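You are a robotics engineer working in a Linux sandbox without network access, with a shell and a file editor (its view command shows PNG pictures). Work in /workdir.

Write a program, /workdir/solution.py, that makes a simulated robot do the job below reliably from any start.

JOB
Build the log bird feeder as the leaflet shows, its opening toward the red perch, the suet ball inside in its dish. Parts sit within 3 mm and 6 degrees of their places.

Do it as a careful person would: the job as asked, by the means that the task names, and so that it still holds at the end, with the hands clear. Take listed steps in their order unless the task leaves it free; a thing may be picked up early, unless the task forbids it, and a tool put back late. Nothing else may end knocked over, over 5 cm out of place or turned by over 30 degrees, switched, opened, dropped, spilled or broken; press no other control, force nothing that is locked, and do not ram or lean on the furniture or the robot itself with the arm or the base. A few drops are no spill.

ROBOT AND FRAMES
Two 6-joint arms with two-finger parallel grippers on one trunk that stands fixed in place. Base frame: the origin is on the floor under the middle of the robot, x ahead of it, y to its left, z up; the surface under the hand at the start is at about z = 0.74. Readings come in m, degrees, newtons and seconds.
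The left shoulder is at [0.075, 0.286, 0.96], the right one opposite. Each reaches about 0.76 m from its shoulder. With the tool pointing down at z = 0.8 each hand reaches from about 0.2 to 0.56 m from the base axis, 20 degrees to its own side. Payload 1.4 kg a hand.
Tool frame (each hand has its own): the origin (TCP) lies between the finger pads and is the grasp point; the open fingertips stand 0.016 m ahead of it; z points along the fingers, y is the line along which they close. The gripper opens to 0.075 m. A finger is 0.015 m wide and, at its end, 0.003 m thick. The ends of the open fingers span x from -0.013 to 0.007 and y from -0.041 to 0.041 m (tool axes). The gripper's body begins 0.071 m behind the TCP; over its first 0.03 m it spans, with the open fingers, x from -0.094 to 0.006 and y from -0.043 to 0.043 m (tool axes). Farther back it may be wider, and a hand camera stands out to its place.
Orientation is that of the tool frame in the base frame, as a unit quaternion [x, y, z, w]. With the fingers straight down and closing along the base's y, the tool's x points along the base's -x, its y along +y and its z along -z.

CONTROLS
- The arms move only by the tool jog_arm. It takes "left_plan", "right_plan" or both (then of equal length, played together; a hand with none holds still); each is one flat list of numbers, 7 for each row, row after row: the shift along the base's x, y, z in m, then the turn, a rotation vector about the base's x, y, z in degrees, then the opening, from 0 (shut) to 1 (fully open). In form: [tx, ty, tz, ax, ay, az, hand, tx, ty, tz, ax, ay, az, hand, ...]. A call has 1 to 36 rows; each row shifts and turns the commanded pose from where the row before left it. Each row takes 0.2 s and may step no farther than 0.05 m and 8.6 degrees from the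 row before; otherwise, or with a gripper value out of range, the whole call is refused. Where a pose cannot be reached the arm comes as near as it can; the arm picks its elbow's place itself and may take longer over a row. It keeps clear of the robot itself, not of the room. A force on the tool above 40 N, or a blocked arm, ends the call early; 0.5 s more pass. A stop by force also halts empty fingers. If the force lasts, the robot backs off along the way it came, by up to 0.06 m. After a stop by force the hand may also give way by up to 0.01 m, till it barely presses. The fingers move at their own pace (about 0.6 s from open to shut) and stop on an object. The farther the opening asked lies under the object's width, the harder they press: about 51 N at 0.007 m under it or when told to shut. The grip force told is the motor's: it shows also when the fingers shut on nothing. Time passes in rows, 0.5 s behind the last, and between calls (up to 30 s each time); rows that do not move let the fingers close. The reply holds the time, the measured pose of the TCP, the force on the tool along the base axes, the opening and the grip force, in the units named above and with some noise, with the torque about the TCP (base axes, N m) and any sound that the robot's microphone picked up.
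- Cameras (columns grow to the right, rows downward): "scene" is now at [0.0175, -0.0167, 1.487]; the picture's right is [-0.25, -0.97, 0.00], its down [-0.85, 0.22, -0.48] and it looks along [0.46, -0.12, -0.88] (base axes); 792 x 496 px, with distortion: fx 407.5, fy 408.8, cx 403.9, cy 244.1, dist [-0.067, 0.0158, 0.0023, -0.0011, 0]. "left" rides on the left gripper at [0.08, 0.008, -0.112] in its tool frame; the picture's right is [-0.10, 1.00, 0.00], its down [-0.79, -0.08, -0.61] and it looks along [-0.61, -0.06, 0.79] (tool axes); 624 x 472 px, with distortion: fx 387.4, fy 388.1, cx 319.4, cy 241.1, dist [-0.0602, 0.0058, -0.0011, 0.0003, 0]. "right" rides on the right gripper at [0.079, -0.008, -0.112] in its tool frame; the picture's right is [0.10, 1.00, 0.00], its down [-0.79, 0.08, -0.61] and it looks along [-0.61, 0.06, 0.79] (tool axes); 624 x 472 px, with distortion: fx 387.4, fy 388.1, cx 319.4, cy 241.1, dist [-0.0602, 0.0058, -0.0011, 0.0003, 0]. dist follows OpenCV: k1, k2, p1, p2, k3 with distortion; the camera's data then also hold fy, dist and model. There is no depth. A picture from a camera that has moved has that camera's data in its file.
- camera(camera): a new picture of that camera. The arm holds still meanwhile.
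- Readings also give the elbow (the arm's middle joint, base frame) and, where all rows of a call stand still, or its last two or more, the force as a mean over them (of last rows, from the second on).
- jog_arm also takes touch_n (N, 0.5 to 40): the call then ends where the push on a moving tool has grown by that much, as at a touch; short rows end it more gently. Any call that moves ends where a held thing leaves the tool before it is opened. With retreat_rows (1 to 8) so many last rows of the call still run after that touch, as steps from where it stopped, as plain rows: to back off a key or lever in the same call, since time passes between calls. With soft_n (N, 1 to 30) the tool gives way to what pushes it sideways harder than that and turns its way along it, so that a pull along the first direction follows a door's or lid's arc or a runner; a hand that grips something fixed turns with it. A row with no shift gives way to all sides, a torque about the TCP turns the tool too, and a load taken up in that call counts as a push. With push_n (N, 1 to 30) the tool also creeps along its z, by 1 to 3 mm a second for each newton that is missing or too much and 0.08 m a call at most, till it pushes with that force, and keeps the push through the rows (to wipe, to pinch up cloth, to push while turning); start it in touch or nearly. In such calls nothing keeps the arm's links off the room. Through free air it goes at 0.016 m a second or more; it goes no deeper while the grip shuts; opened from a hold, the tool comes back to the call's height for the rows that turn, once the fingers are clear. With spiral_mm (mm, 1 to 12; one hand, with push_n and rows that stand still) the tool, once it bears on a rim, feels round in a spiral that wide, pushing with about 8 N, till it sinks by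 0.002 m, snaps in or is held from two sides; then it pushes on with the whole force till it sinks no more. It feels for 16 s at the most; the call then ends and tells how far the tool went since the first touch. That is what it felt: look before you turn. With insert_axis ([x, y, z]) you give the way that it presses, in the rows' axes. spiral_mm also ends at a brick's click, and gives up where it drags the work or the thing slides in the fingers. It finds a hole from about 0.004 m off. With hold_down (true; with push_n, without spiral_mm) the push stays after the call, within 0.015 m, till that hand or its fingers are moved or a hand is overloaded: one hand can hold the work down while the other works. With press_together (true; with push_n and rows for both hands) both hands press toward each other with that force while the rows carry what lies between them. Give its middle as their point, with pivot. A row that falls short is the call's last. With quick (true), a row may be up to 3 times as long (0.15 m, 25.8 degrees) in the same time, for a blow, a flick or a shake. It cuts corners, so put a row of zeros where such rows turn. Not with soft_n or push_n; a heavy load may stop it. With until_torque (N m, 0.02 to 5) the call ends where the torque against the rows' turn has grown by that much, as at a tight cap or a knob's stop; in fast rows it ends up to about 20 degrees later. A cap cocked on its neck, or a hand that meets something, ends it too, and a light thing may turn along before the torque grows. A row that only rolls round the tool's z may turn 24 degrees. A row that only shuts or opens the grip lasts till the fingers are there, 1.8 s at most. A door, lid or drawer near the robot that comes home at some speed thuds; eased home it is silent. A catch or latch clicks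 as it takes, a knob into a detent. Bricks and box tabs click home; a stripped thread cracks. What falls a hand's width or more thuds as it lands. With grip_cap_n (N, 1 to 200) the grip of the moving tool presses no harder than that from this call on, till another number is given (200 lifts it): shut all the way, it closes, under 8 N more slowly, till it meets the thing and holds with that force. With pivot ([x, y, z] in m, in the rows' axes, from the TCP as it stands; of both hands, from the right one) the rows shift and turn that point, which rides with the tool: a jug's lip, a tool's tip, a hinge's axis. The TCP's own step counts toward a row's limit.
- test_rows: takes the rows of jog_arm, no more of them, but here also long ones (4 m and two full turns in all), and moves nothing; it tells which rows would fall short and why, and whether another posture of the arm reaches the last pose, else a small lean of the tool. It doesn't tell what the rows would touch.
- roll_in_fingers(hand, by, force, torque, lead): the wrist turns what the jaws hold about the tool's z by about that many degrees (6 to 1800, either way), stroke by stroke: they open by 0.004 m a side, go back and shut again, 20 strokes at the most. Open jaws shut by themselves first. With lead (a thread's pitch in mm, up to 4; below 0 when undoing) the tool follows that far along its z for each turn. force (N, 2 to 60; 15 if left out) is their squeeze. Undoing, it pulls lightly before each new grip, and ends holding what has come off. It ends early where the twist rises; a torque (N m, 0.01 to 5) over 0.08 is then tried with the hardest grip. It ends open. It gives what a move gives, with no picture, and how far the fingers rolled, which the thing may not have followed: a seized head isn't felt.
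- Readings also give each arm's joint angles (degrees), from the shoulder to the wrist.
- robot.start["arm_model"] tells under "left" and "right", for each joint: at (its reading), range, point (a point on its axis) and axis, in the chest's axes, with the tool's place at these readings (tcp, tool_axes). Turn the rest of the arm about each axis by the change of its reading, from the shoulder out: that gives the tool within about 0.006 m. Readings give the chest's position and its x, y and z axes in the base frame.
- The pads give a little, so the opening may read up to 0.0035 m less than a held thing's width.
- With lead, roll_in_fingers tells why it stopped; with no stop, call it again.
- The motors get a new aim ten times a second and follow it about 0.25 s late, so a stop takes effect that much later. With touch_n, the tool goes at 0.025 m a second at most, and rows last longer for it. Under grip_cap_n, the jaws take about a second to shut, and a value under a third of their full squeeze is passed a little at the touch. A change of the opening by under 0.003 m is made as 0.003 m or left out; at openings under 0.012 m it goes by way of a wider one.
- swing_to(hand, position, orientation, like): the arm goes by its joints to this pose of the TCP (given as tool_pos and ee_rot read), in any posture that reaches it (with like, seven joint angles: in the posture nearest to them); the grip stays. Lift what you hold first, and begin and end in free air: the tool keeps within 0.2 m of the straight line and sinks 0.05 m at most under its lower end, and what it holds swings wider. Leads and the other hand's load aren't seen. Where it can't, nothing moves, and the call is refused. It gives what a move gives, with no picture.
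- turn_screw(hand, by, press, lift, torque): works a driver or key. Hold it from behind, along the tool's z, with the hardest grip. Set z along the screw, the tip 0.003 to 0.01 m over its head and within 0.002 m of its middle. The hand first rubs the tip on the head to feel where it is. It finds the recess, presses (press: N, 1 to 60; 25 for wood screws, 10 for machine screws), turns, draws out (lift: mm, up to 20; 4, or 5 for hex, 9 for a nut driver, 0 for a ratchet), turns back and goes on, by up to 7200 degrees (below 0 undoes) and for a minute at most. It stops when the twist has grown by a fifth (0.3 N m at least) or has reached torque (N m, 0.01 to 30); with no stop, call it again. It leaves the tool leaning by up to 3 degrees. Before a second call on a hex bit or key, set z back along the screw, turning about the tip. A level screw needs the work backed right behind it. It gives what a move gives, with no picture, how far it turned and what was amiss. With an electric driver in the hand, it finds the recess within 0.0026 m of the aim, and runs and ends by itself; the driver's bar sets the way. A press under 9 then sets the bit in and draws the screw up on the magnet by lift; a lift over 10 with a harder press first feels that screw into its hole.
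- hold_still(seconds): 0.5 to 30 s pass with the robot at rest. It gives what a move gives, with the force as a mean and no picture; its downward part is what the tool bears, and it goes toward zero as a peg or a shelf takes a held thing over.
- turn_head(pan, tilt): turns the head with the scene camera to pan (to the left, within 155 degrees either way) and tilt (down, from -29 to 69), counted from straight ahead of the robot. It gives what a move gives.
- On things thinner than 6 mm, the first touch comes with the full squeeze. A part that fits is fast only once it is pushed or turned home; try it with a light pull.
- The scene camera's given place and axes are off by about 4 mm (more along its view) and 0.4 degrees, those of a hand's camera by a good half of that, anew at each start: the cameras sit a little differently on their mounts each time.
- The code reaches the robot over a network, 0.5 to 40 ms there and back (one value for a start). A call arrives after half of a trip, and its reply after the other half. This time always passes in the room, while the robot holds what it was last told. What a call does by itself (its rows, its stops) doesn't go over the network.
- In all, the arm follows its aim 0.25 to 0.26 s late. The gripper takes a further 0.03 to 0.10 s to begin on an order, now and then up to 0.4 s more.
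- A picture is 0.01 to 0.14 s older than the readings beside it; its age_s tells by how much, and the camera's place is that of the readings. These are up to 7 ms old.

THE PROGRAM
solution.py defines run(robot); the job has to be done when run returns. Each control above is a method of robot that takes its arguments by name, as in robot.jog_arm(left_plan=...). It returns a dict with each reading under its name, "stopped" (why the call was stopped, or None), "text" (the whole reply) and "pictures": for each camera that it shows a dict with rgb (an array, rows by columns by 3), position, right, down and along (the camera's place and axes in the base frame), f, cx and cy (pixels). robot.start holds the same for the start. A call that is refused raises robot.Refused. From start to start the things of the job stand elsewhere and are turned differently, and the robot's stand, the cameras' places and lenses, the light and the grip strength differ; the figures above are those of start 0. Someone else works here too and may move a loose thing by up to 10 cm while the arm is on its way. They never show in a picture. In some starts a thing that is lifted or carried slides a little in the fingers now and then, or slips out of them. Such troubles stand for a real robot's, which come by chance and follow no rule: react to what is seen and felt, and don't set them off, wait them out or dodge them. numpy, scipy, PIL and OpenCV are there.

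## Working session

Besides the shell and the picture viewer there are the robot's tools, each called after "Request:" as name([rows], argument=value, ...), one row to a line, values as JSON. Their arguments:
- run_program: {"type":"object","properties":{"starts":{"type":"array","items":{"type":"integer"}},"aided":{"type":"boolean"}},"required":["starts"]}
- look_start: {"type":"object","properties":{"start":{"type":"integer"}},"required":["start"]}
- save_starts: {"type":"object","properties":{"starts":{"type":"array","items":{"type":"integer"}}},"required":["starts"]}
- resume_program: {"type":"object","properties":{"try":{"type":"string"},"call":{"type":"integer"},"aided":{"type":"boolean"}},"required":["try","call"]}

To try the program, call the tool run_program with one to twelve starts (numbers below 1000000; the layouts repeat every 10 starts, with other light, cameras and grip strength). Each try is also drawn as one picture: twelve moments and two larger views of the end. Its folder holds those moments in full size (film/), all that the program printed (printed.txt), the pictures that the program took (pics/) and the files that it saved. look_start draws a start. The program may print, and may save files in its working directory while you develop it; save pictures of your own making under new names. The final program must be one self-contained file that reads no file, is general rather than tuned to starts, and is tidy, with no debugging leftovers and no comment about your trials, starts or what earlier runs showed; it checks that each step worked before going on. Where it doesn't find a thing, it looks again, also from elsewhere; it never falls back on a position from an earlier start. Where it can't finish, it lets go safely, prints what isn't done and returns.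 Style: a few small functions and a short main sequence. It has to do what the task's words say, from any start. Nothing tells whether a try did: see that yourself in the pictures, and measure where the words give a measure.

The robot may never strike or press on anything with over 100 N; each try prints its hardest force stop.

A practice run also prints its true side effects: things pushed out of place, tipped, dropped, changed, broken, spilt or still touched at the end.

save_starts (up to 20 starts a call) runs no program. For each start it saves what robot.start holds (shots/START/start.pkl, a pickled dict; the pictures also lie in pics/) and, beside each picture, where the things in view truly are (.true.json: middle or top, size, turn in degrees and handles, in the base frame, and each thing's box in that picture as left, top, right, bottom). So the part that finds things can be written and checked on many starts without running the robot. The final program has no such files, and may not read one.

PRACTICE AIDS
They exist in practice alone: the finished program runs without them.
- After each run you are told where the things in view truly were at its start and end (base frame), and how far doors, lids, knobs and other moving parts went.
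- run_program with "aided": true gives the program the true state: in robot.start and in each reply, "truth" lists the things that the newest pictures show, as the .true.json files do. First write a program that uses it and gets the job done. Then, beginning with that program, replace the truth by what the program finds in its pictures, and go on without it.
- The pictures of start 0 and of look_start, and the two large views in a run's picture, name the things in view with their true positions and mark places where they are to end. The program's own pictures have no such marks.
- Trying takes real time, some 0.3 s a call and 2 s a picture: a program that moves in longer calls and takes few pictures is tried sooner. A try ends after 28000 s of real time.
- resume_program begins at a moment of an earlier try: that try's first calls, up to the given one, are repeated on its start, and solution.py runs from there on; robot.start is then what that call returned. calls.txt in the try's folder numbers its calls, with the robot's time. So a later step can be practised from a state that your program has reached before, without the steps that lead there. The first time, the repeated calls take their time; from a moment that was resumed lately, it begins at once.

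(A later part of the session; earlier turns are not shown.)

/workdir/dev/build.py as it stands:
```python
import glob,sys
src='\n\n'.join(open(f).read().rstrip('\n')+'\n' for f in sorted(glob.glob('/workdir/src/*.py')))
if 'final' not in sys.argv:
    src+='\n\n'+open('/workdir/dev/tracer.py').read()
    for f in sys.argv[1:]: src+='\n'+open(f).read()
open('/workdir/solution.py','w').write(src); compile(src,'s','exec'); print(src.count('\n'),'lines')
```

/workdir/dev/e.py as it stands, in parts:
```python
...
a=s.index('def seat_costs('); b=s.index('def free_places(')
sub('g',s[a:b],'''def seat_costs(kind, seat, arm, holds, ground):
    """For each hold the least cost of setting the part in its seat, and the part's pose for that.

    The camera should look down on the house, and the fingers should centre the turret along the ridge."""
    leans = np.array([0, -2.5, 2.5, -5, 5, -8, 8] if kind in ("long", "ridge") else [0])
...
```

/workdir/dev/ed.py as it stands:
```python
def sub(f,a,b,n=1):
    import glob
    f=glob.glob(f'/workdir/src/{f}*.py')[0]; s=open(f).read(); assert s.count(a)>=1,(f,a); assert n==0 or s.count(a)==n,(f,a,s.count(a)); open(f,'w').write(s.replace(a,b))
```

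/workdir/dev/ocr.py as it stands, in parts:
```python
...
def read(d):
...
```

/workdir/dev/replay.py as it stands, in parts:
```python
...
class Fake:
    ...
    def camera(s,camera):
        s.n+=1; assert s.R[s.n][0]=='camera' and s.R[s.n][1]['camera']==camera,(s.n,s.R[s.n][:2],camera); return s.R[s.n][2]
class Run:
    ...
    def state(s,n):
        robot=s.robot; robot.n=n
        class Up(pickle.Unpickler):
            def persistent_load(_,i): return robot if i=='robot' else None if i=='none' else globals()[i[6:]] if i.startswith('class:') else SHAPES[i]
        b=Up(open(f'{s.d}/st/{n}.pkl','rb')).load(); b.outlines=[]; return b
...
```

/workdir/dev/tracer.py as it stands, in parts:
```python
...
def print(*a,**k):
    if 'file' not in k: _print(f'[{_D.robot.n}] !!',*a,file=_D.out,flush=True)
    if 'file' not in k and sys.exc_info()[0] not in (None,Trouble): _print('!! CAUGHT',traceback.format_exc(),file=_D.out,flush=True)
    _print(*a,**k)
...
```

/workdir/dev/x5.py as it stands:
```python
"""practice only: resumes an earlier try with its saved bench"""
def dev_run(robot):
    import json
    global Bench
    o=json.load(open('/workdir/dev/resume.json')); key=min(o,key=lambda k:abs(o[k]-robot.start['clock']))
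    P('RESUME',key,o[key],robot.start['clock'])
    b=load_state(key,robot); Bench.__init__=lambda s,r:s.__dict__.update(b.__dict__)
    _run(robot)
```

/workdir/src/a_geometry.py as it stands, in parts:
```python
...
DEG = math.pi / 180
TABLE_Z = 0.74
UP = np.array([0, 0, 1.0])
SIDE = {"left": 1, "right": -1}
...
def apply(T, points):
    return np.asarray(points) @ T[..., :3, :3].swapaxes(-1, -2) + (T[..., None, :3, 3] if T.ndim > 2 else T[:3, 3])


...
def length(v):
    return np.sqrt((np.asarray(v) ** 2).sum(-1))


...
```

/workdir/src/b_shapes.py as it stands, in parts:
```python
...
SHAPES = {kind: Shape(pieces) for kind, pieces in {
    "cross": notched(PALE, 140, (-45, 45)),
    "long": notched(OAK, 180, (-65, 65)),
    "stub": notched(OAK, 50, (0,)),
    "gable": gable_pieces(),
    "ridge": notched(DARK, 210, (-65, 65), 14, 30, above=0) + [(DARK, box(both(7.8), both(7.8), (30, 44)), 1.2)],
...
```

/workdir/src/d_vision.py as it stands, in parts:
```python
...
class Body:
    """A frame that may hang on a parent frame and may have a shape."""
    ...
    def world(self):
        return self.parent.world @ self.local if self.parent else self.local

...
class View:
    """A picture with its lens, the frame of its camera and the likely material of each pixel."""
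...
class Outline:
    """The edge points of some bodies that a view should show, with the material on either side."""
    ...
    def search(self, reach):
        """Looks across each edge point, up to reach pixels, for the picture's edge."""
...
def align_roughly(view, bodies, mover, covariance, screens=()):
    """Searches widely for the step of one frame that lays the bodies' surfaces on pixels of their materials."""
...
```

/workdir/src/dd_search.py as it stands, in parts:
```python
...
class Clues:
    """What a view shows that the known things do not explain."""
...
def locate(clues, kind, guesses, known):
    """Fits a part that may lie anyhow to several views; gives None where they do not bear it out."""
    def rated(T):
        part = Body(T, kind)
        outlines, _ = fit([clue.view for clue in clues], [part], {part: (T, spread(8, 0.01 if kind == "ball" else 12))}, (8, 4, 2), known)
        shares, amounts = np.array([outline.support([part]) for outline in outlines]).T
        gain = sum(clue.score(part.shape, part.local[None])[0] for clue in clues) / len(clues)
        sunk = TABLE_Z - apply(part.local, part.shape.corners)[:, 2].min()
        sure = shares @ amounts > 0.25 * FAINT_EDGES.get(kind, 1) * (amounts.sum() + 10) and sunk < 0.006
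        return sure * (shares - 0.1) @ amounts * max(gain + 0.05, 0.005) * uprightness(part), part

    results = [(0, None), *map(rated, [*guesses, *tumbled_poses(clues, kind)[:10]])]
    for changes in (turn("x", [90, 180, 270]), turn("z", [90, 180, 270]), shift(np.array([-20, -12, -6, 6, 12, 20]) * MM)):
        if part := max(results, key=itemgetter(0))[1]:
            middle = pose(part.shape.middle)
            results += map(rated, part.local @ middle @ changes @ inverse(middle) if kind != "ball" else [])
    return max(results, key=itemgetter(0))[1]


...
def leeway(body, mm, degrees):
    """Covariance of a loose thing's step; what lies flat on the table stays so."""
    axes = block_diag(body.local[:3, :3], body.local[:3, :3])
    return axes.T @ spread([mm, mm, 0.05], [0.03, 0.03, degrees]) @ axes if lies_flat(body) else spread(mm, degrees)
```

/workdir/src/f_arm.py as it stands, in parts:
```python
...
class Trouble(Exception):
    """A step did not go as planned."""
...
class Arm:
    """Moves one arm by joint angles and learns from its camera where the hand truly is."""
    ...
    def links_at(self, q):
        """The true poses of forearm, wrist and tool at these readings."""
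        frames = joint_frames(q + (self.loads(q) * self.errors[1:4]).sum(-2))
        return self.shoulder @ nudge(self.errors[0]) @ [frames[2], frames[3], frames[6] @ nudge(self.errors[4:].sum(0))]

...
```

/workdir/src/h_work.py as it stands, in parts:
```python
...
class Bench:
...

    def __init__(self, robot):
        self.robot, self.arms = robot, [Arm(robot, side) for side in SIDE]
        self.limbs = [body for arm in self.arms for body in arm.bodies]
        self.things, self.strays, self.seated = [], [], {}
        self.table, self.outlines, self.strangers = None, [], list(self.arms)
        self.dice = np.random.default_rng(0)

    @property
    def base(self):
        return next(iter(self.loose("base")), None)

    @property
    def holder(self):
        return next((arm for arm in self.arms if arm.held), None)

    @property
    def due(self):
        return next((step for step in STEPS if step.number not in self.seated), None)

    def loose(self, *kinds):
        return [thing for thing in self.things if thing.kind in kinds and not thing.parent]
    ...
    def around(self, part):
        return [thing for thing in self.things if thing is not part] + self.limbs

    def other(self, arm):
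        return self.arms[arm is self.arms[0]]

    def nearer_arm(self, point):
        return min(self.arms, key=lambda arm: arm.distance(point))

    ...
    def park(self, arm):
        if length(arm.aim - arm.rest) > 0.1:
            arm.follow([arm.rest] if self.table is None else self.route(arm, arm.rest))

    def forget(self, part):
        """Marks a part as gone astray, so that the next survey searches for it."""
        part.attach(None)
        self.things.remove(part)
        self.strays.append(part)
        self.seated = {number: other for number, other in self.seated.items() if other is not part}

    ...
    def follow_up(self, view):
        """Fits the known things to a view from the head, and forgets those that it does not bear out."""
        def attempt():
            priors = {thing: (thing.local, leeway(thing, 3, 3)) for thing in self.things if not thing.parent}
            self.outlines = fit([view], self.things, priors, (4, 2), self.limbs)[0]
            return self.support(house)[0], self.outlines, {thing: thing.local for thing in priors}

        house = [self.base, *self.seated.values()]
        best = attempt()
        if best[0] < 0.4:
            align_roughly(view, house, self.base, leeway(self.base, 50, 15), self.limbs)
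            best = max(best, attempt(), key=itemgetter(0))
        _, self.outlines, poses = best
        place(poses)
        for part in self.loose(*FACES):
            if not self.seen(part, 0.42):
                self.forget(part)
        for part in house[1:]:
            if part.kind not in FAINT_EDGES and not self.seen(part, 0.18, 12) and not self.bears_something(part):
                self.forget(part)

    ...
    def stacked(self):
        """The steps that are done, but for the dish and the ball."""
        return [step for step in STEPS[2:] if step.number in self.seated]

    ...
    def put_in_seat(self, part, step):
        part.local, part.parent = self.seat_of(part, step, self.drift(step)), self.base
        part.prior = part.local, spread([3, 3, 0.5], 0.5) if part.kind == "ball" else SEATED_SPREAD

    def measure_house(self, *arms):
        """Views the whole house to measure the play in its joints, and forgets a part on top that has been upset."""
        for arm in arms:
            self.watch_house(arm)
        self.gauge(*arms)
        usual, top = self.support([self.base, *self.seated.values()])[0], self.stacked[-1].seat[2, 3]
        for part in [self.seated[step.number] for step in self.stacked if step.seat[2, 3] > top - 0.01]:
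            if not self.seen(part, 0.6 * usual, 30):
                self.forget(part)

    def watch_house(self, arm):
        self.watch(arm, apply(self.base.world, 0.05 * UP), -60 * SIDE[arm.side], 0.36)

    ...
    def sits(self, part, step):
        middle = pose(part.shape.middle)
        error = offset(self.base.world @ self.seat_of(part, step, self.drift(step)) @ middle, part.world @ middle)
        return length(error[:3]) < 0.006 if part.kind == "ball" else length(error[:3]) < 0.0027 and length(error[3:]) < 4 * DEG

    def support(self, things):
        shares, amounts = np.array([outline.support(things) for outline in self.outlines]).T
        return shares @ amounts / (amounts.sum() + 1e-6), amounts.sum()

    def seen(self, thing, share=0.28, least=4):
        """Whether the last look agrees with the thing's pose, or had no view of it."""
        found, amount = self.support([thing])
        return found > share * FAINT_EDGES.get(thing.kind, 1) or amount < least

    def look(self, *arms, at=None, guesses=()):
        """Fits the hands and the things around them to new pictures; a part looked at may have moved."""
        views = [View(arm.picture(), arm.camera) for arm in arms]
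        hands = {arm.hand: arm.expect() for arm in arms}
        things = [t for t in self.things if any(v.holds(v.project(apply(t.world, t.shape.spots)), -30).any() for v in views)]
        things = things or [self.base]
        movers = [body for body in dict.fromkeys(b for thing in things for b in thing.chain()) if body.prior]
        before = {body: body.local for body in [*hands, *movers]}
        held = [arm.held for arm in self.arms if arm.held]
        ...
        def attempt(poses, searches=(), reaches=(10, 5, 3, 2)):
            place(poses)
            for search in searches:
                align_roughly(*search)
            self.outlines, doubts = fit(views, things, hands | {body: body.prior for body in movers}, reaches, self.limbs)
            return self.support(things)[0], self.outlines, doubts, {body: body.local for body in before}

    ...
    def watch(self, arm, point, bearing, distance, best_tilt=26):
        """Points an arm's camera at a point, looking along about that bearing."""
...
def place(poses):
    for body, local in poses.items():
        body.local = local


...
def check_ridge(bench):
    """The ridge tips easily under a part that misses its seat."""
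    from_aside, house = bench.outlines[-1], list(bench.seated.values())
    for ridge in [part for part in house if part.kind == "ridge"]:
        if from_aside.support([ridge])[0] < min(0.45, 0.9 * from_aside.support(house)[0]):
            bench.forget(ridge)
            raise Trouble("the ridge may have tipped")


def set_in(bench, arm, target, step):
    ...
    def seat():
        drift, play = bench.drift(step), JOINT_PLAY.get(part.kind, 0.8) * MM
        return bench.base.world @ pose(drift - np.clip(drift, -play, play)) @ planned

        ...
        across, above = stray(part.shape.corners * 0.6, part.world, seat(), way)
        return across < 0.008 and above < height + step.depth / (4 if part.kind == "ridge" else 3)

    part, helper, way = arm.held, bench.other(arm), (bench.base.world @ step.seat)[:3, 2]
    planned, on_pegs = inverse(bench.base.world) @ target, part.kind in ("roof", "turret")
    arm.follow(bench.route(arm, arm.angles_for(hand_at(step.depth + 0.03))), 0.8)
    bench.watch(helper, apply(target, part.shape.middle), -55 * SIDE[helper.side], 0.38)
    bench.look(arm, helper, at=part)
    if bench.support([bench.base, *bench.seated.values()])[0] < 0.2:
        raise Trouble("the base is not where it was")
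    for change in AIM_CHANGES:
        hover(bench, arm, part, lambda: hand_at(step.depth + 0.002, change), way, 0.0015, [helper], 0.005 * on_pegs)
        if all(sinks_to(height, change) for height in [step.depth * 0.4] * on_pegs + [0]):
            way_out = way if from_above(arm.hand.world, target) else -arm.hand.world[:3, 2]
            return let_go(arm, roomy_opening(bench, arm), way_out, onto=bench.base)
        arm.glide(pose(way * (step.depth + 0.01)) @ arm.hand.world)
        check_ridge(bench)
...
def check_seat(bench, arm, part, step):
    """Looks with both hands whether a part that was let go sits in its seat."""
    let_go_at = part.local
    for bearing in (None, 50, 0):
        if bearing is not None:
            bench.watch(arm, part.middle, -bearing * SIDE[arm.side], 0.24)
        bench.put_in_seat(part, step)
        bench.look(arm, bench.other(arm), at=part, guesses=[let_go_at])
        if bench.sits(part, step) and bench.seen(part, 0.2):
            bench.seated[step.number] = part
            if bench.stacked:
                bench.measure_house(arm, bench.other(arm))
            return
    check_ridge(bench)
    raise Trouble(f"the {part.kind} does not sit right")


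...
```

```bash
cd /workdir/dev; cat > a_.py <<'E'
import re,glob,collections,numpy as np
R=collections.defaultdict(list)
for f in glob.glob('/workdir/runs/03[34]_start*/out.txt')+glob.glob('/workdir/runs/029_start*/out.txt'):
    L=open(f).read().split('\n'); kind=None
    for i,l in enumerate(L):
        m=re.search(r'SEAT (\w+)',l)
        if m: kind=m.group(1)
        if l.endswith('CHECK'):
            j=i+1
            while 'look' not in L[j]: j+=1
            m=re.search(r'sup(\.\d+)/(\.\d+).* part(\.\d+)/(\d+),(\.\d+)/(\d+)',L[j])
            if not m: continue
            s1,s2,p1,a1,p2,a2=map(float,m.groups())
            if a1+a2<4: continue
            p=(p1*a1+p2*a2)/(a1+a2); u=(s1*a1+s2*a2)/(a1+a2)
            R[kind].append((p/u,p,a1+a2,f.split('/')[3],L[j].split()[0]))
for k,v in R.items():
    v.sort(); print(k,len(v),'median %.2f'%np.median([x[0] for x in v]),[('%.2f %.2f %d %s %s'%x) for x in v[:4]])
E
python a_.py
```

```text
dish 36 median 1.02 ['0.88 0.48 167 034_start8005 [54', '0.89 0.56 143 034_start8006 [68', '0.91 0.56 165 034_start8007 [96', '0.91 0.55 152 034_start8016 [91']
ball 35 median 0.74 ['0.27 0.15 56 029_start6007 [131', '0.31 0.19 59 029_start6005 [106', '0.52 0.27 60 029_start6002 [151', '0.54 0.31 57 034_start8016 [130']
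cross 140 median 1.12 ['0.46 0.25 158 029_start6005 [324', '0.50 0.28 149 029_start6005 [168', '0.72 0.43 163 029_start6005 [135', '0.77 0.45 170 034_start8004 [178']
long 105 median 1.22 ['0.75 0.38 162 029_start6001 [437', '0.90 0.43 128 034_start8003 [402', '0.90 0.46 150 029_start6012 [358', '0.92 0.50 147 033_start7012 [405']
stub 72 median 1.09 ['0.70 0.38 79 034_start8016 [301', '0.76 0.44 91 033_start7005 [199', '0.79 0.42 89 033_start7015 [215', '0.81 0.45 75 029_start6007 [294']
gable 74 median 1.25 ['0.75 0.37 178 029_start6005 [476', '0.85 0.47 133 029_start6005 [427', '1.00 0.55 171 033_start7005 [466', '1.01 0.51 178 034_start8004 [508']
ridge 36 median 1.19 ['0.47 0.22 173 034_start8002 [508', '0.97 0.57 172 033_start7002 [489', '1.01 0.62 109 033_start7012 [860', '1.02 0.59 176 034_start8012 [510']
roof 80 median 1.04 ['0.82 0.47 86 033_start7001 [692', '0.89 0.49 285 029_start6009 [700', '0.89 0.47 336 034_start8007 [624', '0.91 0.42 277 033_start7004 [765']
turret 59 median 1.08 ['0.90 0.56 134 029_start6001 [833', '0.91 0.50 233 033_start7009 [832', '0.91 0.46 225 033_start7008 [798', '0.92 0.51 238 033_start7009 [864']
```

```bash
cd /workdir/dev; ls ../runs/035_start8002/o | grep -E "^12[0-9]"; python - <<'E'
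import cv2,numpy as np
ims=[cv2.imread(f'/workdir/runs/035_start8002/o/125L{i}.jpg') for i in range(3)]
ims=[cv2.resize(i,(640,int(i.shape[0]*640/i.shape[1]))) for i in ims]
H=max(i.shape[0] for i in ims)
cv2.imwrite('/workdir/view/a.png',np.hstack([cv2.copyMakeBorder(i,0,H-i.shape[0],0,0,0) for i in ims]))
E
```

```text
122.jpg
124.jpg
125L0.jpg
125L1.jpg
125L2.jpg
127.jpg
129.jpg
```

View /workdir/view/a.png

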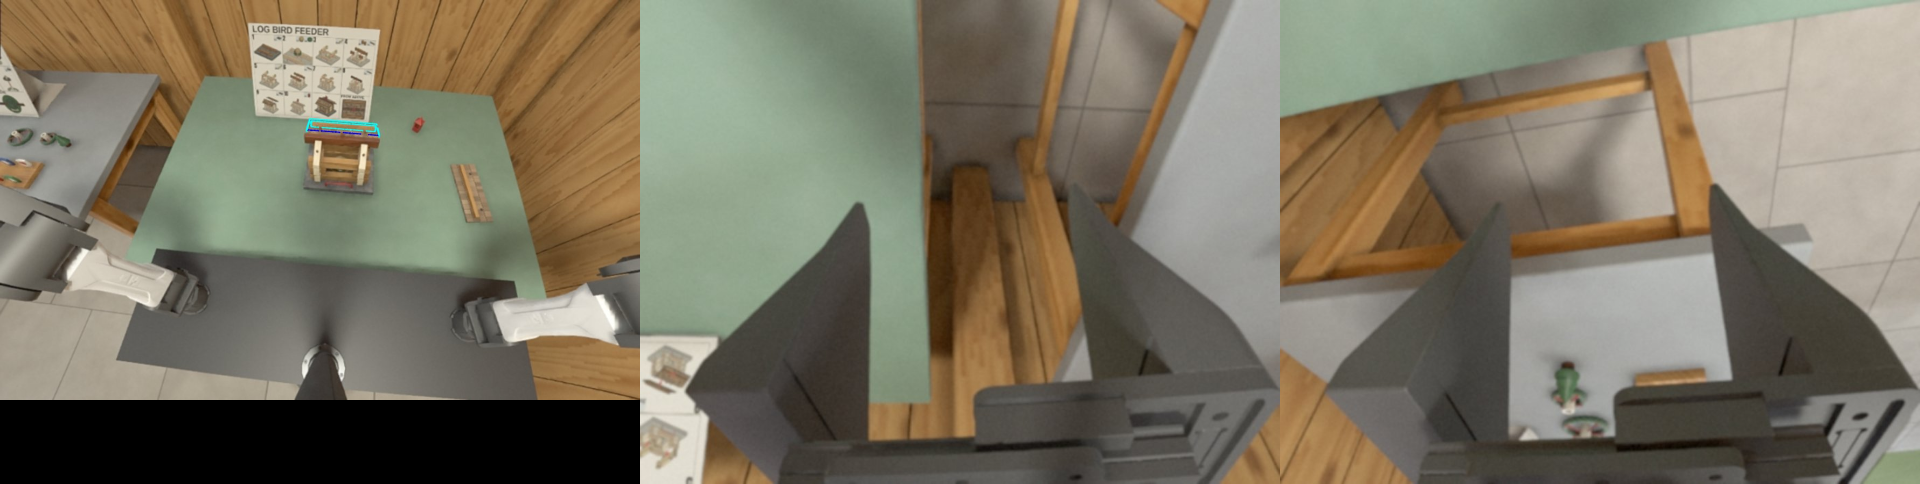

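```bash
cd /workdir/dev; export OMP_NUM_THREADS=1; cat > a_.py <<'E'
from replay import *
import sys
R=Run(sys.argv[1]); n=R.states[-1]; b=R.state(n)
pic={s:next(r[2]['pictures'][s] for r in R.R[1:] if r[0]=='camera' and s in r[2]['pictures']) for s in SIDE}
def fol(self,path,*a,**k):
    self.q=self.aim=path[-1]; self.forearm.local,self.wrist.local,self.hand.local=self.links_at(self.q)
Arm.follow=fol
for last in (14,15,16,13,12,10):
    b=R.state(n)
    for k in list(b.seated):
        if k>last: b.things.remove(b.seated.pop(k))
    part=b.seated[last]
    for arm in b.arms: b.watch_house(arm)
    arm=b.nearer_arm(part.middle)
    for bearing,dist,tilt in ((50,.24,26),(0,.24,26),(50,.24,0),(70,.24,10),(0,.24,0)):
        b.watch(arm,part.middle,-bearing*SIDE[arm.side],dist,tilt)
        v=View(pic[arm.side],arm.camera); o=Outline(v,b.things,b.limbs); o.search(2)
        d=part.middle-arm.camera.world[:3,3]
        print(last,part.kind,arm.side,(bearing,dist,tilt),'amount %.0f house %.0f'%(o.support([part])[1],o.support([b.base,*b.seated.values()])[1]),'dist %.2f steep %.0f'%(length(d),math.degrees(math.asin(-d[2]/length(d)))),np.round(arm.q/DEG))
E
python a_.py 34_8012; python a_.py 34_8005 | head -15
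```

```text
14 roof left (50, 0.24, 26) amount 164 house 551 dist 0.24 steep 36 [-29.  39.  57.  57.  -8. -21.]
14 roof left (0, 0.24, 26) amount 102 house 573 dist 0.24 steep 36 [-35.  38.  59.  54.   5.   8.]
14 roof left (50, 0.24, 0) amount 164 house 551 dist 0.24 steep 36 [-29.  39.  57.  57.  -8. -21.]
14 roof left (70, 0.24, 10) amount 171 house 514 dist 0.24 steep 36 [-27.  42.  53.  60. -12. -31.]
14 roof left (0, 0.24, 0) amount 102 house 573 dist 0.24 steep 36 [-35.  38.  59.  54.   5.   8.]
15 roof left (50, 0.24, 26) amount 212 house 546 dist 0.24 steep 30 [-32.  12. 100.  37. -14. -29.]
15 roof left (0, 0.24, 26) amount 213 house 580 dist 0.34 steep 30 [-63.  11.  89.  61.  27.  57.]
15 roof left (50, 0.24, 0) amount 212 house 546 dist 0.24 steep 30 [-32.  12. 100.  37. -14. -29.]
15 roof left (70, 0.24, 10) amount 210 house 455 dist 0.24 steep 42 [-32.  30.  69.  65. -13. -51.]
15 roof left (0, 0.24, 0) amount 217 house 537 dist 0.34 steep 36 [-55.   7.  89.  61.  17.  38.]
16 turret left (50, 0.24, 26) amount 86 house 419 dist 0.24 steep 30 [-28.  23.  71.  55. -16. -33.]
16 turret left (0, 0.24, 26) amount 66 house 449 dist 0.29 steep 36 [-41.  20.  66.  66.   7.  13.]
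16 turret left (50, 0.24, 0) amount 81 house 431 dist 0.24 steep 36 [-30.  32.  56.  68. -12. -32.]
16 turret left (70, 0.24, 10) amount 80 house 425 dist 0.24 steep 36 [-28.  36.  49.  73. -15. -41.]
16 turret left (0, 0.24, 0) amount 66 house 449 dist 0.29 steep 36 [-41.  20.  66.  66.   7.  13.]
13 ridge left (50, 0.24, 26) amount 140 house 528 dist 0.24 steep 36 [-33.  26.  74.  53.  -7. -18.]
13 ridge left (0, 0.24, 26) amount 136 house 486 dist 0.24 steep 18 [-42.   9. 110.  16.  12.  12.]
13 ridge left (50, 0.24, 0) amount 141 house 579 dist 0.24 steep 42 [-34.  36.  56.  66.  -4. -18.]
13 ridge left (70, 0.24, 10) amount 121 house 510 dist 0.24 steep 42 [-31.  41.  47.  74. -11. -40.]
13 ridge left (0, 0.24, 0) amount 103 house 558 dist 0.34 steep 36 [-48.  15.  75.  65.  15.  31.]
12 gable right (50, 0.24, 26) amount 90 house 580 dist 0.24 steep 36 [25. 21. 88. 45. 10. 22.]
12 gable right (0, 0.24, 26) amount 89 house 630 dist 0.24 steep 42 [ 33.  29.  73.  57.  -7. -22.]
12 gable right (50, 0.24, 0) amount 92 house 589 dist 0.24 steep 48 [27. 36. 60. 68.  4. 21.]
12 gable right (70, 0.24, 10) amount 93 house 539 dist 0.24 steep 48 [25. 39. 55. 73.  8. 43.]
12 gable right (0, 0.24, 0) amount 94 house 641 dist 0.24 steep 48 [ 33.  41.  52.  73.  -7. -34.]
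10 long left (50, 0.24, 26) amount 101 house 617 dist 0.26 steep 30 [-34.   9. 111.  27.  -8. -16.]
10 long left (0, 0.24, 26) amount 77 house 563 dist 0.24 steep 6 [-57.  11. 134. -14.  35.  28.]
10 long left (50, 0.24, 0) amount 92 house 581 dist 0.29 steep 48 [-34.  27.  72.  66.  -5. -30.]
10 long left (70, 0.24, 10) amount 100 house 515 dist 0.24 steep 36 [-29.  28.  84.  50. -19. -53.]
10 long left (0, 0.24, 0) amount 77 house 563 dist 0.24 steep 6 [-57.  11. 134. -14.  35.  28.]
14 roof right (50, 0.24, 26) amount 147 house 556 dist 0.24 steep 36 [-3. 29. 73. 61. 19. 52.]
14 roof right (0, 0.24, 26) amount 134 house 622 dist 0.24 steep 48 [ 6. 38. 56. 73.  1.  7.]
14 roof right (50, 0.24, 0) amount 166 house 559 dist 0.24 steep 42 [-0. 35. 62. 70. 14. 50.]
14 roof right (70, 0.24, 10) amount 174 house 541 dist 0.24 steep 42 [-1. 38. 57. 75. 16. 59.]
14 roof right (0, 0.24, 0) amount 134 house 622 dist 0.24 steep 48 [ 6. 38. 56. 73.  1.  7.]
15 roof right (50, 0.24, 26) amount 214 house 596 dist 0.24 steep 24 [-14.   8. 108.  53.  35.  74.]
15 roof right (0, 0.24, 26) amount 220 house 585 dist 0.34 steep 30 [ 20. -27. 124.  55. -10. -17.]
15 roof right (50, 0.24, 0) amount 214 house 596 dist 0.24 steep 24 [-14.   8. 108.  53.  35.  74.]
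15 roof right (70, 0.24, 10) amount 203 house 459 dist 0.24 steep 36 [-8. 21. 85. 73. 24. 91.]
15 roof right (0, 0.24, 0) amount 220 house 549 dist 0.34 steep 36 [  7. -21. 114.  61.   2.   6.]
16 turret right (50, 0.24, 26) amount 93 house 432 dist 0.24 steep 24 [-12.  18.  82.  68.  35.  72.]
16 turret right (0, 0.24, 26) amount 53 house 492 dist 0.34 steep 36 [ 5. -6. 90. 72.  3.  7.]
16 turret right (50, 0.24, 0) amount 93 house 432 dist 0.24 steep 24 [-12.  18.  82.  68.  35.  72.]
16 turret right (70, 0.24, 10) amount 92 house 412 dist 0.24 steep 24 [-13.  25.  72.  77.  36.  82.]
16 turret right (0, 0.24, 0) amount 53 house 492 dist 0.34 steep 36 [ 5. -6. 90. 72.  3.  7.]
```

```bash
cd /workdir/dev; export OMP_NUM_THREADS=1; cat > b_.py <<'E'
from ed import sub
sub('h','''        usual, top = self.support([self.base, *self.seated.values()])[0], self.stacked[-1].seat[2, 3]
        for part in [self.seated[step.number] for step in self.stacked if step.seat[2, 3] > top - 0.01]:
            if not self.seen(part, 0.6 * usual, 30):
                self.forget(part)
''','''        on_top = {self.seated[step.number]: step for step in self.stacked if step.seat[2, 3] > self.stacked[-1].seat[2, 3] - 0.01}
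        for part in [part for part in on_top if not self.borne_out(part, 30)]:
            if not self.shows_seated(part, on_top[part], self.nearer_arm(part.middle), (50, 0)):
                self.forget(part)

    def shows_seated(self, part, step, arm, bearings):
        """Whether the hands see a part in its seat, as one of them looks along each bearing in turn (None: as it stands)."""
        guess = part.local
        for bearing in bearings:
            if bearing is not None:
                self.watch(arm, part.middle, -bearing * SIDE[arm.side], 0.24)
            self.put_in_seat(part, step)
            self.look(arm, self.other(arm), at=part, guesses=[guess])
            if self.sits(part, step) and self.borne_out(part):
                return True
        return False
''')
sub('h','''    def look(self, *arms, at=None, guesses=()):''','''    def borne_out(self, part, least=4):
        """Whether the last look shows a part nearly as clearly as the rest of the house."""
        return self.seen(part, 0.6 * self.support([thing for thing in self.house if thing is not part])[0], least)

    def look(self, *arms, at=None, guesses=()):''')
sub('h','''    @property
    def holder(self):''','''    @property
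    def house(self):
        return [self.base, *self.seated.values()]

    @property
    def holder(self):''')
sub('h','''    """Looks with both hands whether a part that was let go sits in its seat."""
    let_go_at = part.local
    for bearing in (None, 50, 0):
        if bearing is not None:
            bench.watch(arm, part.middle, -bearing * SIDE[arm.side], 0.24)
        bench.put_in_seat(part, step)
        bench.look(arm, bench.other(arm), at=part, guesses=[let_go_at])
        if bench.sits(part, step) and bench.seen(part, 0.2):
            bench.seated[step.number] = part
            if bench.stacked:
                bench.measure_house(arm, bench.other(arm))
            return
    check_ridge(bench)
    raise Trouble(f"the {part.kind} does not sit right")
''','''    """Looks whether a part that was let go sits in its seat, and whether the house has stayed as it was."""
    if not bench.shows_seated(part, step, arm, (None, 50, 0)):
        check_ridge(bench)
        raise Trouble(f"the {part.kind} does not sit right")
    bench.seated[step.number] = part
    if bench.stacked:
        bench.measure_house(arm, bench.other(arm))
''')
sub('h','''    from_aside, house = bench.outlines[-1], list(bench.seated.values())
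    for ridge in [part for part in house if part.kind == "ridge"]:
        if from_aside.support([ridge])[0] < min(0.45, 0.9 * from_aside.support(house)[0]):''','''    from_aside, parts = bench.outlines[-1], list(bench.seated.values())
    for ridge in [part for part in parts if part.kind == "ridge"]:
        if from_aside.support([ridge])[0] < min(0.45, 0.9 * from_aside.support(parts)[0]):''')
sub('h','''    if bench.support([bench.base, *bench.seated.values()])[0] < 0.2:''','''    if bench.support(bench.house)[0] < 0.2:''')
sub('h','''            return self.support(house)[0], self.outlines, {thing: thing.local for thing in priors}

        house = [self.base, *self.seated.values()]
        best = attempt()
        if best[0] < 0.4:
            align_roughly(view, house, self.base,''','''            return self.support(self.house)[0], self.outlines, {thing: thing.local for thing in priors}

        best = attempt()
        if best[0] < 0.4:
            align_roughly(view, self.house, self.base,''')
sub('h','''        for part in house[1:]:''','''        for part in list(self.seated.values()):''')
sub('dd','''    """Fits a part that may lie anyhow to several views; gives None where they do not bear it out."""''','''    """Fits a part that may lie anyhow to a view from the head and some from close by; gives None where they do not bear it out."""''')
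sub('dd','''(amounts.sum() + 10) and sunk < 0.006''','''(amounts.sum() + 10) and amounts[1:].sum() > 10 and sunk < 0.006''')
E
python b_.py && python build.py x5.py; grep -n "house" ../src/h_work.py | head -30
```

```text
2199 lines
35:    def house(self):
122:            return self.support(self.house)[0], self.outlines, {thing: thing.local for thing in priors}
126:            align_roughly(view, self.house, self.base, leeway(self.base, 50, 15), self.limbs)
199:        """Whether the roofed house leans so far that a part comes near the limit of its place."""
212:    def measure_house(self, *arms):
213:        """Views the whole house to measure the play in its joints, and forgets a part on top that has been upset."""
215:            self.watch_house(arm)
234:    def watch_house(self, arm):
264:        """Whether the last look shows a part nearly as clearly as the rest of the house."""
265:        return self.seen(part, 0.6 * self.support([thing for thing in self.house if thing is not part])[0], least)
515:    if bench.support(bench.house)[0] < 0.2:
529:    """Looks whether a part that was let go sits in its seat, and whether the house has stayed as it was."""
535:        bench.measure_house(arm, bench.other(arm))
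567:    bench.watch_house(helper)
625:    house = [Body(step.seat, step.kind, bench.base) for step in STEPS]
629:            later = easiest(bench, [part], bench.ground(also=house[:due]))[0]
731:        print("Not done: the house leans, so its top may sit over 3 mm from its place")
```

```bash
cd /workdir/dev; export OMP_NUM_THREADS=1; cat > b_.py <<'E'
from ed import sub
sub('dd','''    """Fits a part that may lie anyhow to a view from the head and some from close by; gives None where they do not bear it out."""''','''    """Fits a part that may lie anyhow to several views; gives None where they do not bear it out."""''')
sub('dd','''(amounts.sum() + 10) and amounts[1:].sum() > 10 and sunk < 0.006''','''(amounts.sum() + 10) and sunk < 0.006''')
sub('h','''        """Views each place where a part may be from two sides, until it is found."""
        for T in guesses:
            point = np.minimum(apply(T, SHAPES[kind].middle), [1, 1, TABLE_Z + 0.08]) + 0.07 * UP
            arm, clues = self.nearer_arm(point), [from_head]
            for aside in (-40, 40):
                self.watch(arm, point, arm.bearing(point) + aside, 0.22, 0)
                self.look(arm)
                clues.append(Clues(self.outlines[0].view, self.around(None)))
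            self.park(arm)
            if part := locate(clues, kind, guesses, self.things):
                part.prior, part.inspected = (part.local, leeway(part, 3, 3)), True
                return [part]
''','''        """Views each place where a part may be until it is found; one that is found far from there is viewed anew."""
        for T in guesses:
            part = locate([from_head, *self.close_ups(Body(T, kind))], kind, guesses, self.things)
            if part and length((part.local - T)[:3, 3]) > 0.08:
                part = locate([from_head, *self.close_ups(part)], kind, [part.local, *guesses], self.things)
            if part:
                part.prior, part.inspected = (part.local, leeway(part, 3, 3)), True
                return [part]

    def close_ups(self, part):
        """The clues that a hand gets from two sides of a part's place."""
        point = np.minimum(part.middle, [1, 1, TABLE_Z + 0.08]) + 0.07 * UP
        arm, clues = self.nearer_arm(point), []
        for aside in (-40, 40):
            self.watch(arm, point, arm.bearing(point) + aside, 0.22, 0)
            self.look(arm)
            clues.append(Clues(self.outlines[0].view, self.around(None)))
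        self.park(arm)
        return clues
''')
E
python b_.py && python build.py x5.py
```

```text
2206 lines
```

Request:
resume_program(try="034_start8002", call=531)

```text
start 8002: the program ran to its end; ended at 1531 s after 291 calls; force stops 0; side effects: none; picture: runs/036_start8002/film.png
truly, at the start (base frame, m): pale cross log middle [0.362, -0.058, 0.756], turned -109.0 degrees; pale cross log middle [0.453, 0.165, 0.756], turned 8.0 degrees; pale cross log middle [0.402, 0.546, 0.756], turned -14.0 degrees; pale cross log middle [0.267, 0.232, 0.756], turned 133.0 degrees; long log middle [0.537, -0.148, 0.756], turned 1.0 degrees; long log middle [0.525, -0.186, 0.756], turned -2.0 degrees; long log middle [0.466, -0.54, 0.756], turned -171.0 degrees; corner stub middle [0.246, -0.252, 0.756], turned 153.0 degrees; corner stub middle [0.263, -0.1, 0.756], turned 90.0 degrees; pale gable middle [0.589, 0.303, 0.764], turned -96.0 degrees; pale gable middle [0.501, 0.307, 0.764], turned 124.0 degrees; dark ridge beam middle [0.543, -0.247, 0.762], turned 6.0 degrees; shingle roof panel middle [0.513, 0.434, 0.75], turned 0.0 degrees; shingle roof panel middle [0.464, -0.428, 0.75], turned -173.0 degrees; red bell turret middle [0.708, -0.268, 0.773], turned -37.0 degrees; green feed dish middle [0.622, 0.167, 0.75], turned 100.0 degrees
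truly, at the end (base frame, m): pale cross log middle [0.505, -0.065, 0.789], turned -180.0 degrees; pale cross log middle [0.505, 0.065, 0.789], turned 0.0 degrees; pale cross log middle [0.505, 0.066, 0.825], turned 0.0 degrees; pale cross log middle [0.505, -0.064, 0.825], turned 0.0 degrees; long log middle [0.55, 0.0, 0.843], turned 90.0 degrees; long log middle [0.46, 0.0, 0.843], turned 90.0 degrees; long log middle [0.551, 0.001, 0.807], turned -90.0 degrees; corner stub middle [0.461, -0.064, 0.807], turned 90.0 degrees; corner stub middle [0.46, 0.066, 0.807], turned 90.0 degrees; pale gable middle [0.505, -0.065, 0.869], turned -180.0 degrees; pale gable middle [0.505, 0.065, 0.869], turned 180.0 degrees; dark ridge beam middle [0.505, 0.0, 0.9], turned -90.0 degrees; shingle roof panel middle [0.56, -0.001, 0.882], turned 90.0 degrees; shingle roof panel middle [0.45, 0.0, 0.882], turned -90.0 degrees; red bell turret middle [0.505, 0.0, 0.941], turned 0.0 degrees
```

```bash
cd /workdir/dev; export OMP_NUM_THREADS=1; grep -n "STEP\|!!\|LOCATE\|STRAIGHT" ../runs/036_start8002/out.txt | cut -c1-150; mkdir -p ../bak/src036; cp ../src/*.py ../bak/src036/; python build.py final; python -m pyflakes ../solution.py 2>&1 | head; cat ../src/a_geometry.py ../src/b_shapes.py ../src/c_colour.py
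```

```text
4:[1 1s] === STEP 13 ridge
15:[17 45s] === STEP 13 ridge
32:[47 120s] === STEP 14 roof
48:[74 276s] === STEP 14 roof
62:[101 362s] === STEP 15 roof
83:[138 466s] === STRAIGHTEN (3.1 1.0) left (435 5 891) tilt27 lean27 at (4 -13 18) q (-51 34 84 37 18 -46)
109:[184 599s] === STRAIGHTEN (-1.7 -0.5) left (430 3 890) tilt27 lean27 at (4 -13 18) q (-51 34 84 37 19 -44)
136:[230 714s] === STEP 16 turret
148:[248 747s] === STEP 16 turret
2094 lines
python3.13: No module named pyflakes
import functools
import itertools
import math
from collections import Counter, namedtuple
from operator import itemgetter

import cv2
import numpy as np
from scipy.linalg import block_diag
from scipy.spatial import ConvexHull
from scipy.spatial.transform import Rotation

MM = 0.001
DEG = math.pi / 180
TABLE_Z = 0.74
UP = np.array([0, 0, 1.0])
SIDE = {"left": 1, "right": -1}


# ---------------------------------------------------------------- poses (4 x 4, m and degrees)

def pose(position=(0, 0, 0), axes=np.eye(3)):
    T = np.eye(4)
    T[:3, :3], T[:3, 3] = axes, position
    return T


def shift(x=0.0, y=0.0, z=0.0):
    T = np.zeros((*np.broadcast(x, y, z).shape, 4, 4)) + np.eye(4)
    T[..., 0, 3], T[..., 1, 3], T[..., 2, 3] = x, y, z
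    return T


def turn(axis, degrees):
    i, j = {"x": (1, 2), "y": (2, 0), "z": (0, 1)}[axis]
    T, angle = np.zeros((*np.shape(degrees), 4, 4)) + np.eye(4), np.radians(degrees)
    T[..., i, i] = T[..., j, j] = np.cos(angle)
    T[..., j, i], T[..., i, j] = np.sin(angle), -np.sin(angle)
    return T


inverse = np.linalg.inv


def apply(T, points):
    return np.asarray(points) @ T[..., :3, :3].swapaxes(-1, -2) + (T[..., None, :3, 3] if T.ndim > 2 else T[:3, 3])


def nudge(step):
    """The pose that a shift and a rotation vector (radians) stand for."""
    return pose(step[:3], cv2.Rodrigues(np.array(step[3:], float))[0])


def offset(A, B):
    """The step, in A's axes, that leads from pose A to pose B."""
    D = inverse(A) @ B
    return np.r_[D[:3, 3], Rotation.from_matrix(D[:3, :3]).as_rotvec()]


def on_table(x, y, yaw):
    return shift(x, y, TABLE_Z) @ turn("z", yaw)


def yaw_of(T):
    return math.atan2(T[1, 0], T[0, 0]) / DEG


def spread(mm, degrees):
    """Covariance of a step from its standard deviations."""
    return np.diag(np.r_[np.ones(3) * mm * MM, np.ones(3) * degrees * DEG] ** 2)


def length(v):
    return np.sqrt((np.asarray(v) ** 2).sum(-1))


def unit(v):
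    return v / (length(v)[..., None] + 1e-12)


DOWN = turn("y", 180)
# ---------------------------------------------------------------- shapes

CLOTH, PALE, OAK, DARK, SHINGLE, RED, GREEN, SLATE, METAL, PAPER, OTHER = range(11)


class Shape:
    """A union of convex pieces (material, corners in mm, edge radius in mm), with points along its edges.

    Hollow edges get a radius below zero."""

    def __init__(self, pieces):
        hulls = [ConvexHull(np.array(corners, float) * MM) for _, corners, _ in pieces]
        planes = [np.unique(h.equations.round(6), axis=0) for h in hulls]
        self.planes = np.vstack(planes)
        self.first_plane = np.cumsum([0] + [len(p) for p in planes[:-1]])
        self.materials = np.array([p[0] for p in pieces])
        corners = np.vstack([h.points for h in hulls])
        self.low, self.high = corners.min(0), corners.max(0)
        self.middle = (self.low + self.high) / 2
        rows = np.vstack([self.edge_rows(h, p[0], p[2] * MM) for h, p in zip(hulls, pieces)])
        self.points, self.along, self.face_a, self.face_b = (rows[:, i:i + 3] for i in (0, 3, 6, 9))
        self.spacing, self.radius, self.material, self.fellows = rows[:, 12], rows[:, 13], rows[:, 14].astype(int), rows[:, 15]
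        self.corners = corners[ConvexHull(corners).vertices]
        self.sprinkle(hulls)

    def sprinkle(self, hulls, count=150):
        """Spreads spots evenly over the surface."""
        dice = np.random.default_rng(0)
        triangles = np.vstack([h.points[h.simplices] for h in hulls])
        normals = np.vstack([h.equations[:, :3] for h in hulls])
        materials = np.repeat(self.materials, [len(h.simplices) for h in hulls])
        areas = length(np.cross(triangles[:, 1] - triangles[:, 0], triangles[:, 2] - triangles[:, 0])) / 2
        faces = dice.choice(len(areas), 2000, p=areas / areas.sum())
        points = (dice.dirichlet(np.ones(3), len(faces))[..., None] * triangles[faces]).sum(1)
        room = 1.0 * (self.gaps(points + normals[faces] * 0.2 * MM).min(1) > 0)
        self.spot_area, chosen = areas.sum() * room.mean() / count, []
        for _ in range(count):
            chosen.append(room.argmax())
            room = np.minimum(room, length(points - points[chosen[-1]]))
        self.spots, self.spot_normals, self.spot_materials = points[chosen], normals[faces[chosen]], materials[faces[chosen]]

    def edge_rows(self, hull, material, radius):
        rows = []
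        for face, neighbours in enumerate(hull.neighbors):
            for k, other in enumerate(neighbours):
                a, b = hull.equations[[face, other], :3]
                if other < face or a @ b > 0.9999:
                    continue
                p, q = hull.points[np.delete(hull.simplices[face], k)]
                size = length(q - p)
                count = max(1, round(size / (2.5 * MM if size < 0.035 else 4 * MM)))
                rows += [np.r_[p + (q - p) * (i + 0.5) / count, (q - p) / size, a, b, size / count, radius, material, count]
                         for i in range(count)]
        rows = np.array(rows)
        beside = unit(rows[:, 6:9] - rows[:, 9:12]) * 0.2 * MM
        same = self.materials == material
        beyond = (rows[:, 6:9] + rows[:, 9:12]) * 0.2 * MM
        on_a, on_b, on_both = (self.gaps(rows[:, :3] + step)[:, same].min(1) < 0 for step in (beside, -beside, beyond))
        hollow = on_both & (on_a != on_b) & (radius > MM)
        rows[on_a, 6:9] *= -1
        rows[on_b, 9:12] *= -1
        rows[hollow, 13] = -0.1 * MM
        return rows[hollow | ~(on_a | on_b)]

    def gaps(self, points):
        """How far each point lies outside each piece."""
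        return np.maximum.reduceat(points @ self.planes[:, :3].T + self.planes[:, 3], self.first_plane, axis=1)

    def cast(self, origin, rays):
        """Distance and material of the first hit of each ray."""
        distance, material = np.full(len(rays), np.inf), np.zeros(len(rays), int)
        a, b = (self.low - origin) / (rays + 1e-12), (self.high - origin) / (rays + 1e-12)
        near = np.flatnonzero(np.minimum(a, b).max(1) < np.maximum(a, b).min(1))
        if len(near):
            slope = (rays[near] @ self.planes[:, :3].T).astype(np.float32) + 1e-12
            reach = -(self.planes[:, :3] @ origin + self.planes[:, 3]).astype(np.float32) / slope
            enter = np.maximum.reduceat(np.where(slope < 0, reach, 0), self.first_plane, axis=1)
            leave = np.minimum.reduceat(np.where(slope > 0, reach, np.inf), self.first_plane, axis=1)
            enter[(enter >= leave) | (enter == 0)] = np.inf
            distance[near], material[near] = enter.min(1), self.materials[enter.argmin(1)]
        return distance, material


def box(xs, ys, zs):
    return list(itertools.product(xs, ys, zs))


def both(size, middle=0):
    return middle - size / 2, middle + size / 2


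def circle(radius, z, x=0, y=0, sides=16):
    return [(x + radius * math.cos(a), y + radius * math.sin(a), z) for a in np.arange(sides) * math.tau / sides]


def tube(material, inner, outer, zs, radius=0.5, sides=24):
    rings = np.array([circle(r, z, sides=sides) for r in (inner, outer) for z in zs])
    return [(material, np.vstack([rings[:, i - 1], rings[:, i]]), radius) for i in range(sides)]


def moved(pieces, T):
    return [(material, apply(T, corners), radius) for material, corners, radius in pieces]


def notched(material, size, notches, width=18, height=32, above=7, below=7):
    cuts = [-size / 2, *(x for n in notches for x in both(19.6, n)), size / 2]
    return ([(material, box(cuts[i:i + 2], both(width), (0, height)), 1.7) for i in range(0, len(cuts), 2)]
            + [(material, box(both(19.6, n), both(width), (below, height - above)), 1.7) for n in notches])


def gable_pieces():
    cuts = (7.8, 35.2, 54.8, 70)
    half = [(PALE, [(x, y, z) for x in cuts[i:i + 2] for y in both(18) for z in (7 * (i == 1), 53 - x / 2)], 1.3)
            for i in range(3)]
    peg = circle(3.45, 0, sides=12) + circle(3.45, 9.7, sides=12) + circle(2, 11.7, sides=12)
    half += moved([(DARK, peg, 0)], shift(35.75, 0, 35.1) @ turn("y", ROOF_PITCH))
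    return half + moved(half, turn("z", 180)) + [(PALE, box(both(15.6), both(18), (0, 40)), 1.3)]


def roof_pieces():
    holes = [(METAL, circle(4.3, 5, x, 15) + circle(4.3, 6.05, x, 15), 0) for x in (-65, 65)]
    return [(SHINGLE, box(both(210), both(84.4), (0, 6)), 0.6), (OAK, box(both(190), both(12, -13), (6, 20)), 1.3), *holes]


def turret_pieces():
    posts = [(RED, box(both(4, x), both(4, y), (20, 42)), 0) for x in both(20) for y in both(20)]
    waist = box(both(12.5), both(12.5), [52])
    return [(RED, box(both(24), both(24), (0, 20)), 0.6), (RED, box(both(30), both(30), (42, 43)) + waist, 0),
            (RED, waist + [(0, 0, 66)], 0), (OAK, circle(7, 26, sides=8) + circle(3, 38, sides=8), 0), *posts]


def base_pieces():
    sill = notched(OAK, 180, (-65, 65), height=25, below=0)
    bar = moved([(RED, circle(3, -35, sides=10) + circle(3, 35, sides=10), 0)], shift(0, -75, 42.1) @ turn("y", 90))
    legs = [(RED, circle(3, 22, x, -75, 10) + circle(3, 38, x, -75, 10), 0) for x in (-40, 40)]
    return ([(SLATE, box(both(220), both(170), (0, 22)), 3)] + tube(OAK, 28.9, 33.2, (22, 28)) + bar + legs
            + moved(sill, shift(0, 45, 22)) + moved(sill, shift(0, -45, 22)))


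def finger_pieces():
    cuts = [box((x, 8), ys, [z]) for z, x, ys in
            ((16, -6.3, (0.45, 1.8)), (-13.6, -32, (1.35, 7.1)), (-50.2, -57.4, (2.5, 22.3)), (-63, -72, (2.9, 25)))]
    return [(METAL, a + b, 0) for a, b in zip(cuts, cuts[1:])]


def palm_pieces():
    camera = moved([(METAL, box(both(22), both(38), (-24, -4)), 0)], shift(80, 0, -112) @ turn("y", -37.6))
    return [(METAL, box((-94, 8), both(90), (-101, -61)), 0), (METAL, circle(31, -100, -44, sides=8) + circle(31, -195, -44, sides=8), 0),
            (METAL, box((-20, 85), both(10), (-131, -123)), 0), *camera]


ROOF_PITCH = math.atan(0.5) / DEG
SHAPES = {kind: Shape(pieces) for kind, pieces in {
    "cross": notched(PALE, 140, (-45, 45)),
    "long": notched(OAK, 180, (-65, 65)),
    "stub": notched(OAK, 50, (0,)),
    "gable": gable_pieces(),
    "ridge": notched(DARK, 210, (-65, 65), 14, 30, above=0) + [(DARK, box(both(7.8), both(7.8), (30, 44)), 1.2)],
    "roof": roof_pieces(),
    "turret": turret_pieces(),
    "dish": tube(GREEN, 24.1, 27.1, (0, 20), 0.8) + [(GREEN, circle(25.5, 0) + circle(25.5, 3), 0)],
    "ball": [(PALE, [c for a in np.arange(-84, 90, 14) * DEG
                     for c in circle(20.5 * math.cos(a), 20 + 20.5 * math.sin(a), sides=20)], 0)],
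    "base": base_pieces(),
    "leaflet": moved([(PAPER, box(both(420), (0, 3), (0, 297)), 0)], turn("x", -30)),
    "finger": finger_pieces(),
    "palm": palm_pieces(),
    "wrist": [(METAL, box((-35, 100), both(66), (-108, 35)), 0)],
    "forearm": [(METAL, box((-35, 0), both(90), (-35, 80)) + box([270], both(70), (25, 95)), 0)],
}.items()}
# ---------------------------------------------------------------- colours

# Brightness, red against green and green against blue, as logarithms and relative to the cloth:
# material, weight, mean, standard deviations, correlations.
COLOURS = [
    (CLOTH, 3, (-0.1, 0, 0), (0.45, 0.05, 0.06), (0, 0, 0)),
    (PALE, 1, (0.4, 0.24, 0.06), (0.4, 0.05, 0.1), (0, -0.5, 0)),
    (OAK, 1, (-0.15, 0.48, 0.32), (0.45, 0.07, 0.13), (0, 0, 0.4)),
    (DARK, 1, (-0.85, 0.63, 0.22), (0.45, 0.09, 0.13), (-0.3, -0.3, 0.5)),
    (SHINGLE, 1, (-0.15, 0.37, 0.04), (0.35, 0.05, 0.08), (0, 0, 0.3)),
    (RED, 1, (-0.5, 1.1, 0.03), (0.4, 0.18, 0.12), (0, 0, 0)),
    (GREEN, 1, (-0.6, -0.36, 0.2), (0.5, 0.1, 0.1), (0, 0, 0)),
    (SLATE, 1, (-0.3, 0.17, -0.17), (0.4, 0.05, 0.07), (0, 0, 0.5)),
    (METAL, 1, (-0.9, 0.17, -0.1), (0.45, 0.09, 0.11), (0, 0, 0.4)),
    (OTHER, 1, (0, 0.2, 0), (1, 0.4, 0.4), (0, 0, 0)),
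]


def colour_features(rgb):
    features = np.log(rgb + 6) @ np.array([[1 / 3, 1, 0], [1 / 3, -1, 1], [1 / 3, 0, -1]], np.float32)
    some = features[::4, ::4].reshape(-1, 3)
    cloth = some[(np.abs(some[:, 2] - some[:, 1] - 0.37) < 0.15) & (some[:, 1] < 0)]
    return features - (np.median(cloth, 0) if len(cloth) > 200 else np.float32([4.6, -0.13, 0.21]))


def material_chances(rgb):
    features = colour_features(rgb)
    chances = np.full((OTHER + 1, *rgb.shape[:2]), 1e-9, np.float32)
    for material, weight, mean, deviation, (ab, ac, bc) in COLOURS:
        root = np.linalg.cholesky(np.array([[1, ab, ac], [ab, 1, bc], [ac, bc, 1]]) * np.outer(deviation, deviation))
        whiten = np.linalg.inv(root)
        squares = cv2.transform(cv2.transform(features, np.c_[whiten, -whiten @ mean]) ** 2, np.ones((1, 3)))
        chances[material] += np.float32(weight / np.linalg.det(root)) / np.square(np.square(1 + squares / 5))
    chances[PALE] += (chances[SLATE] + chances[CLOTH]) * 9 * (rgb[..., 0] > 235)
    chances /= chances.sum(0)
    chances[PAPER] = chances[PALE] + chances[SLATE] * (features[..., 0] > 0.2)
    return chances.transpose(1, 2, 0)
```

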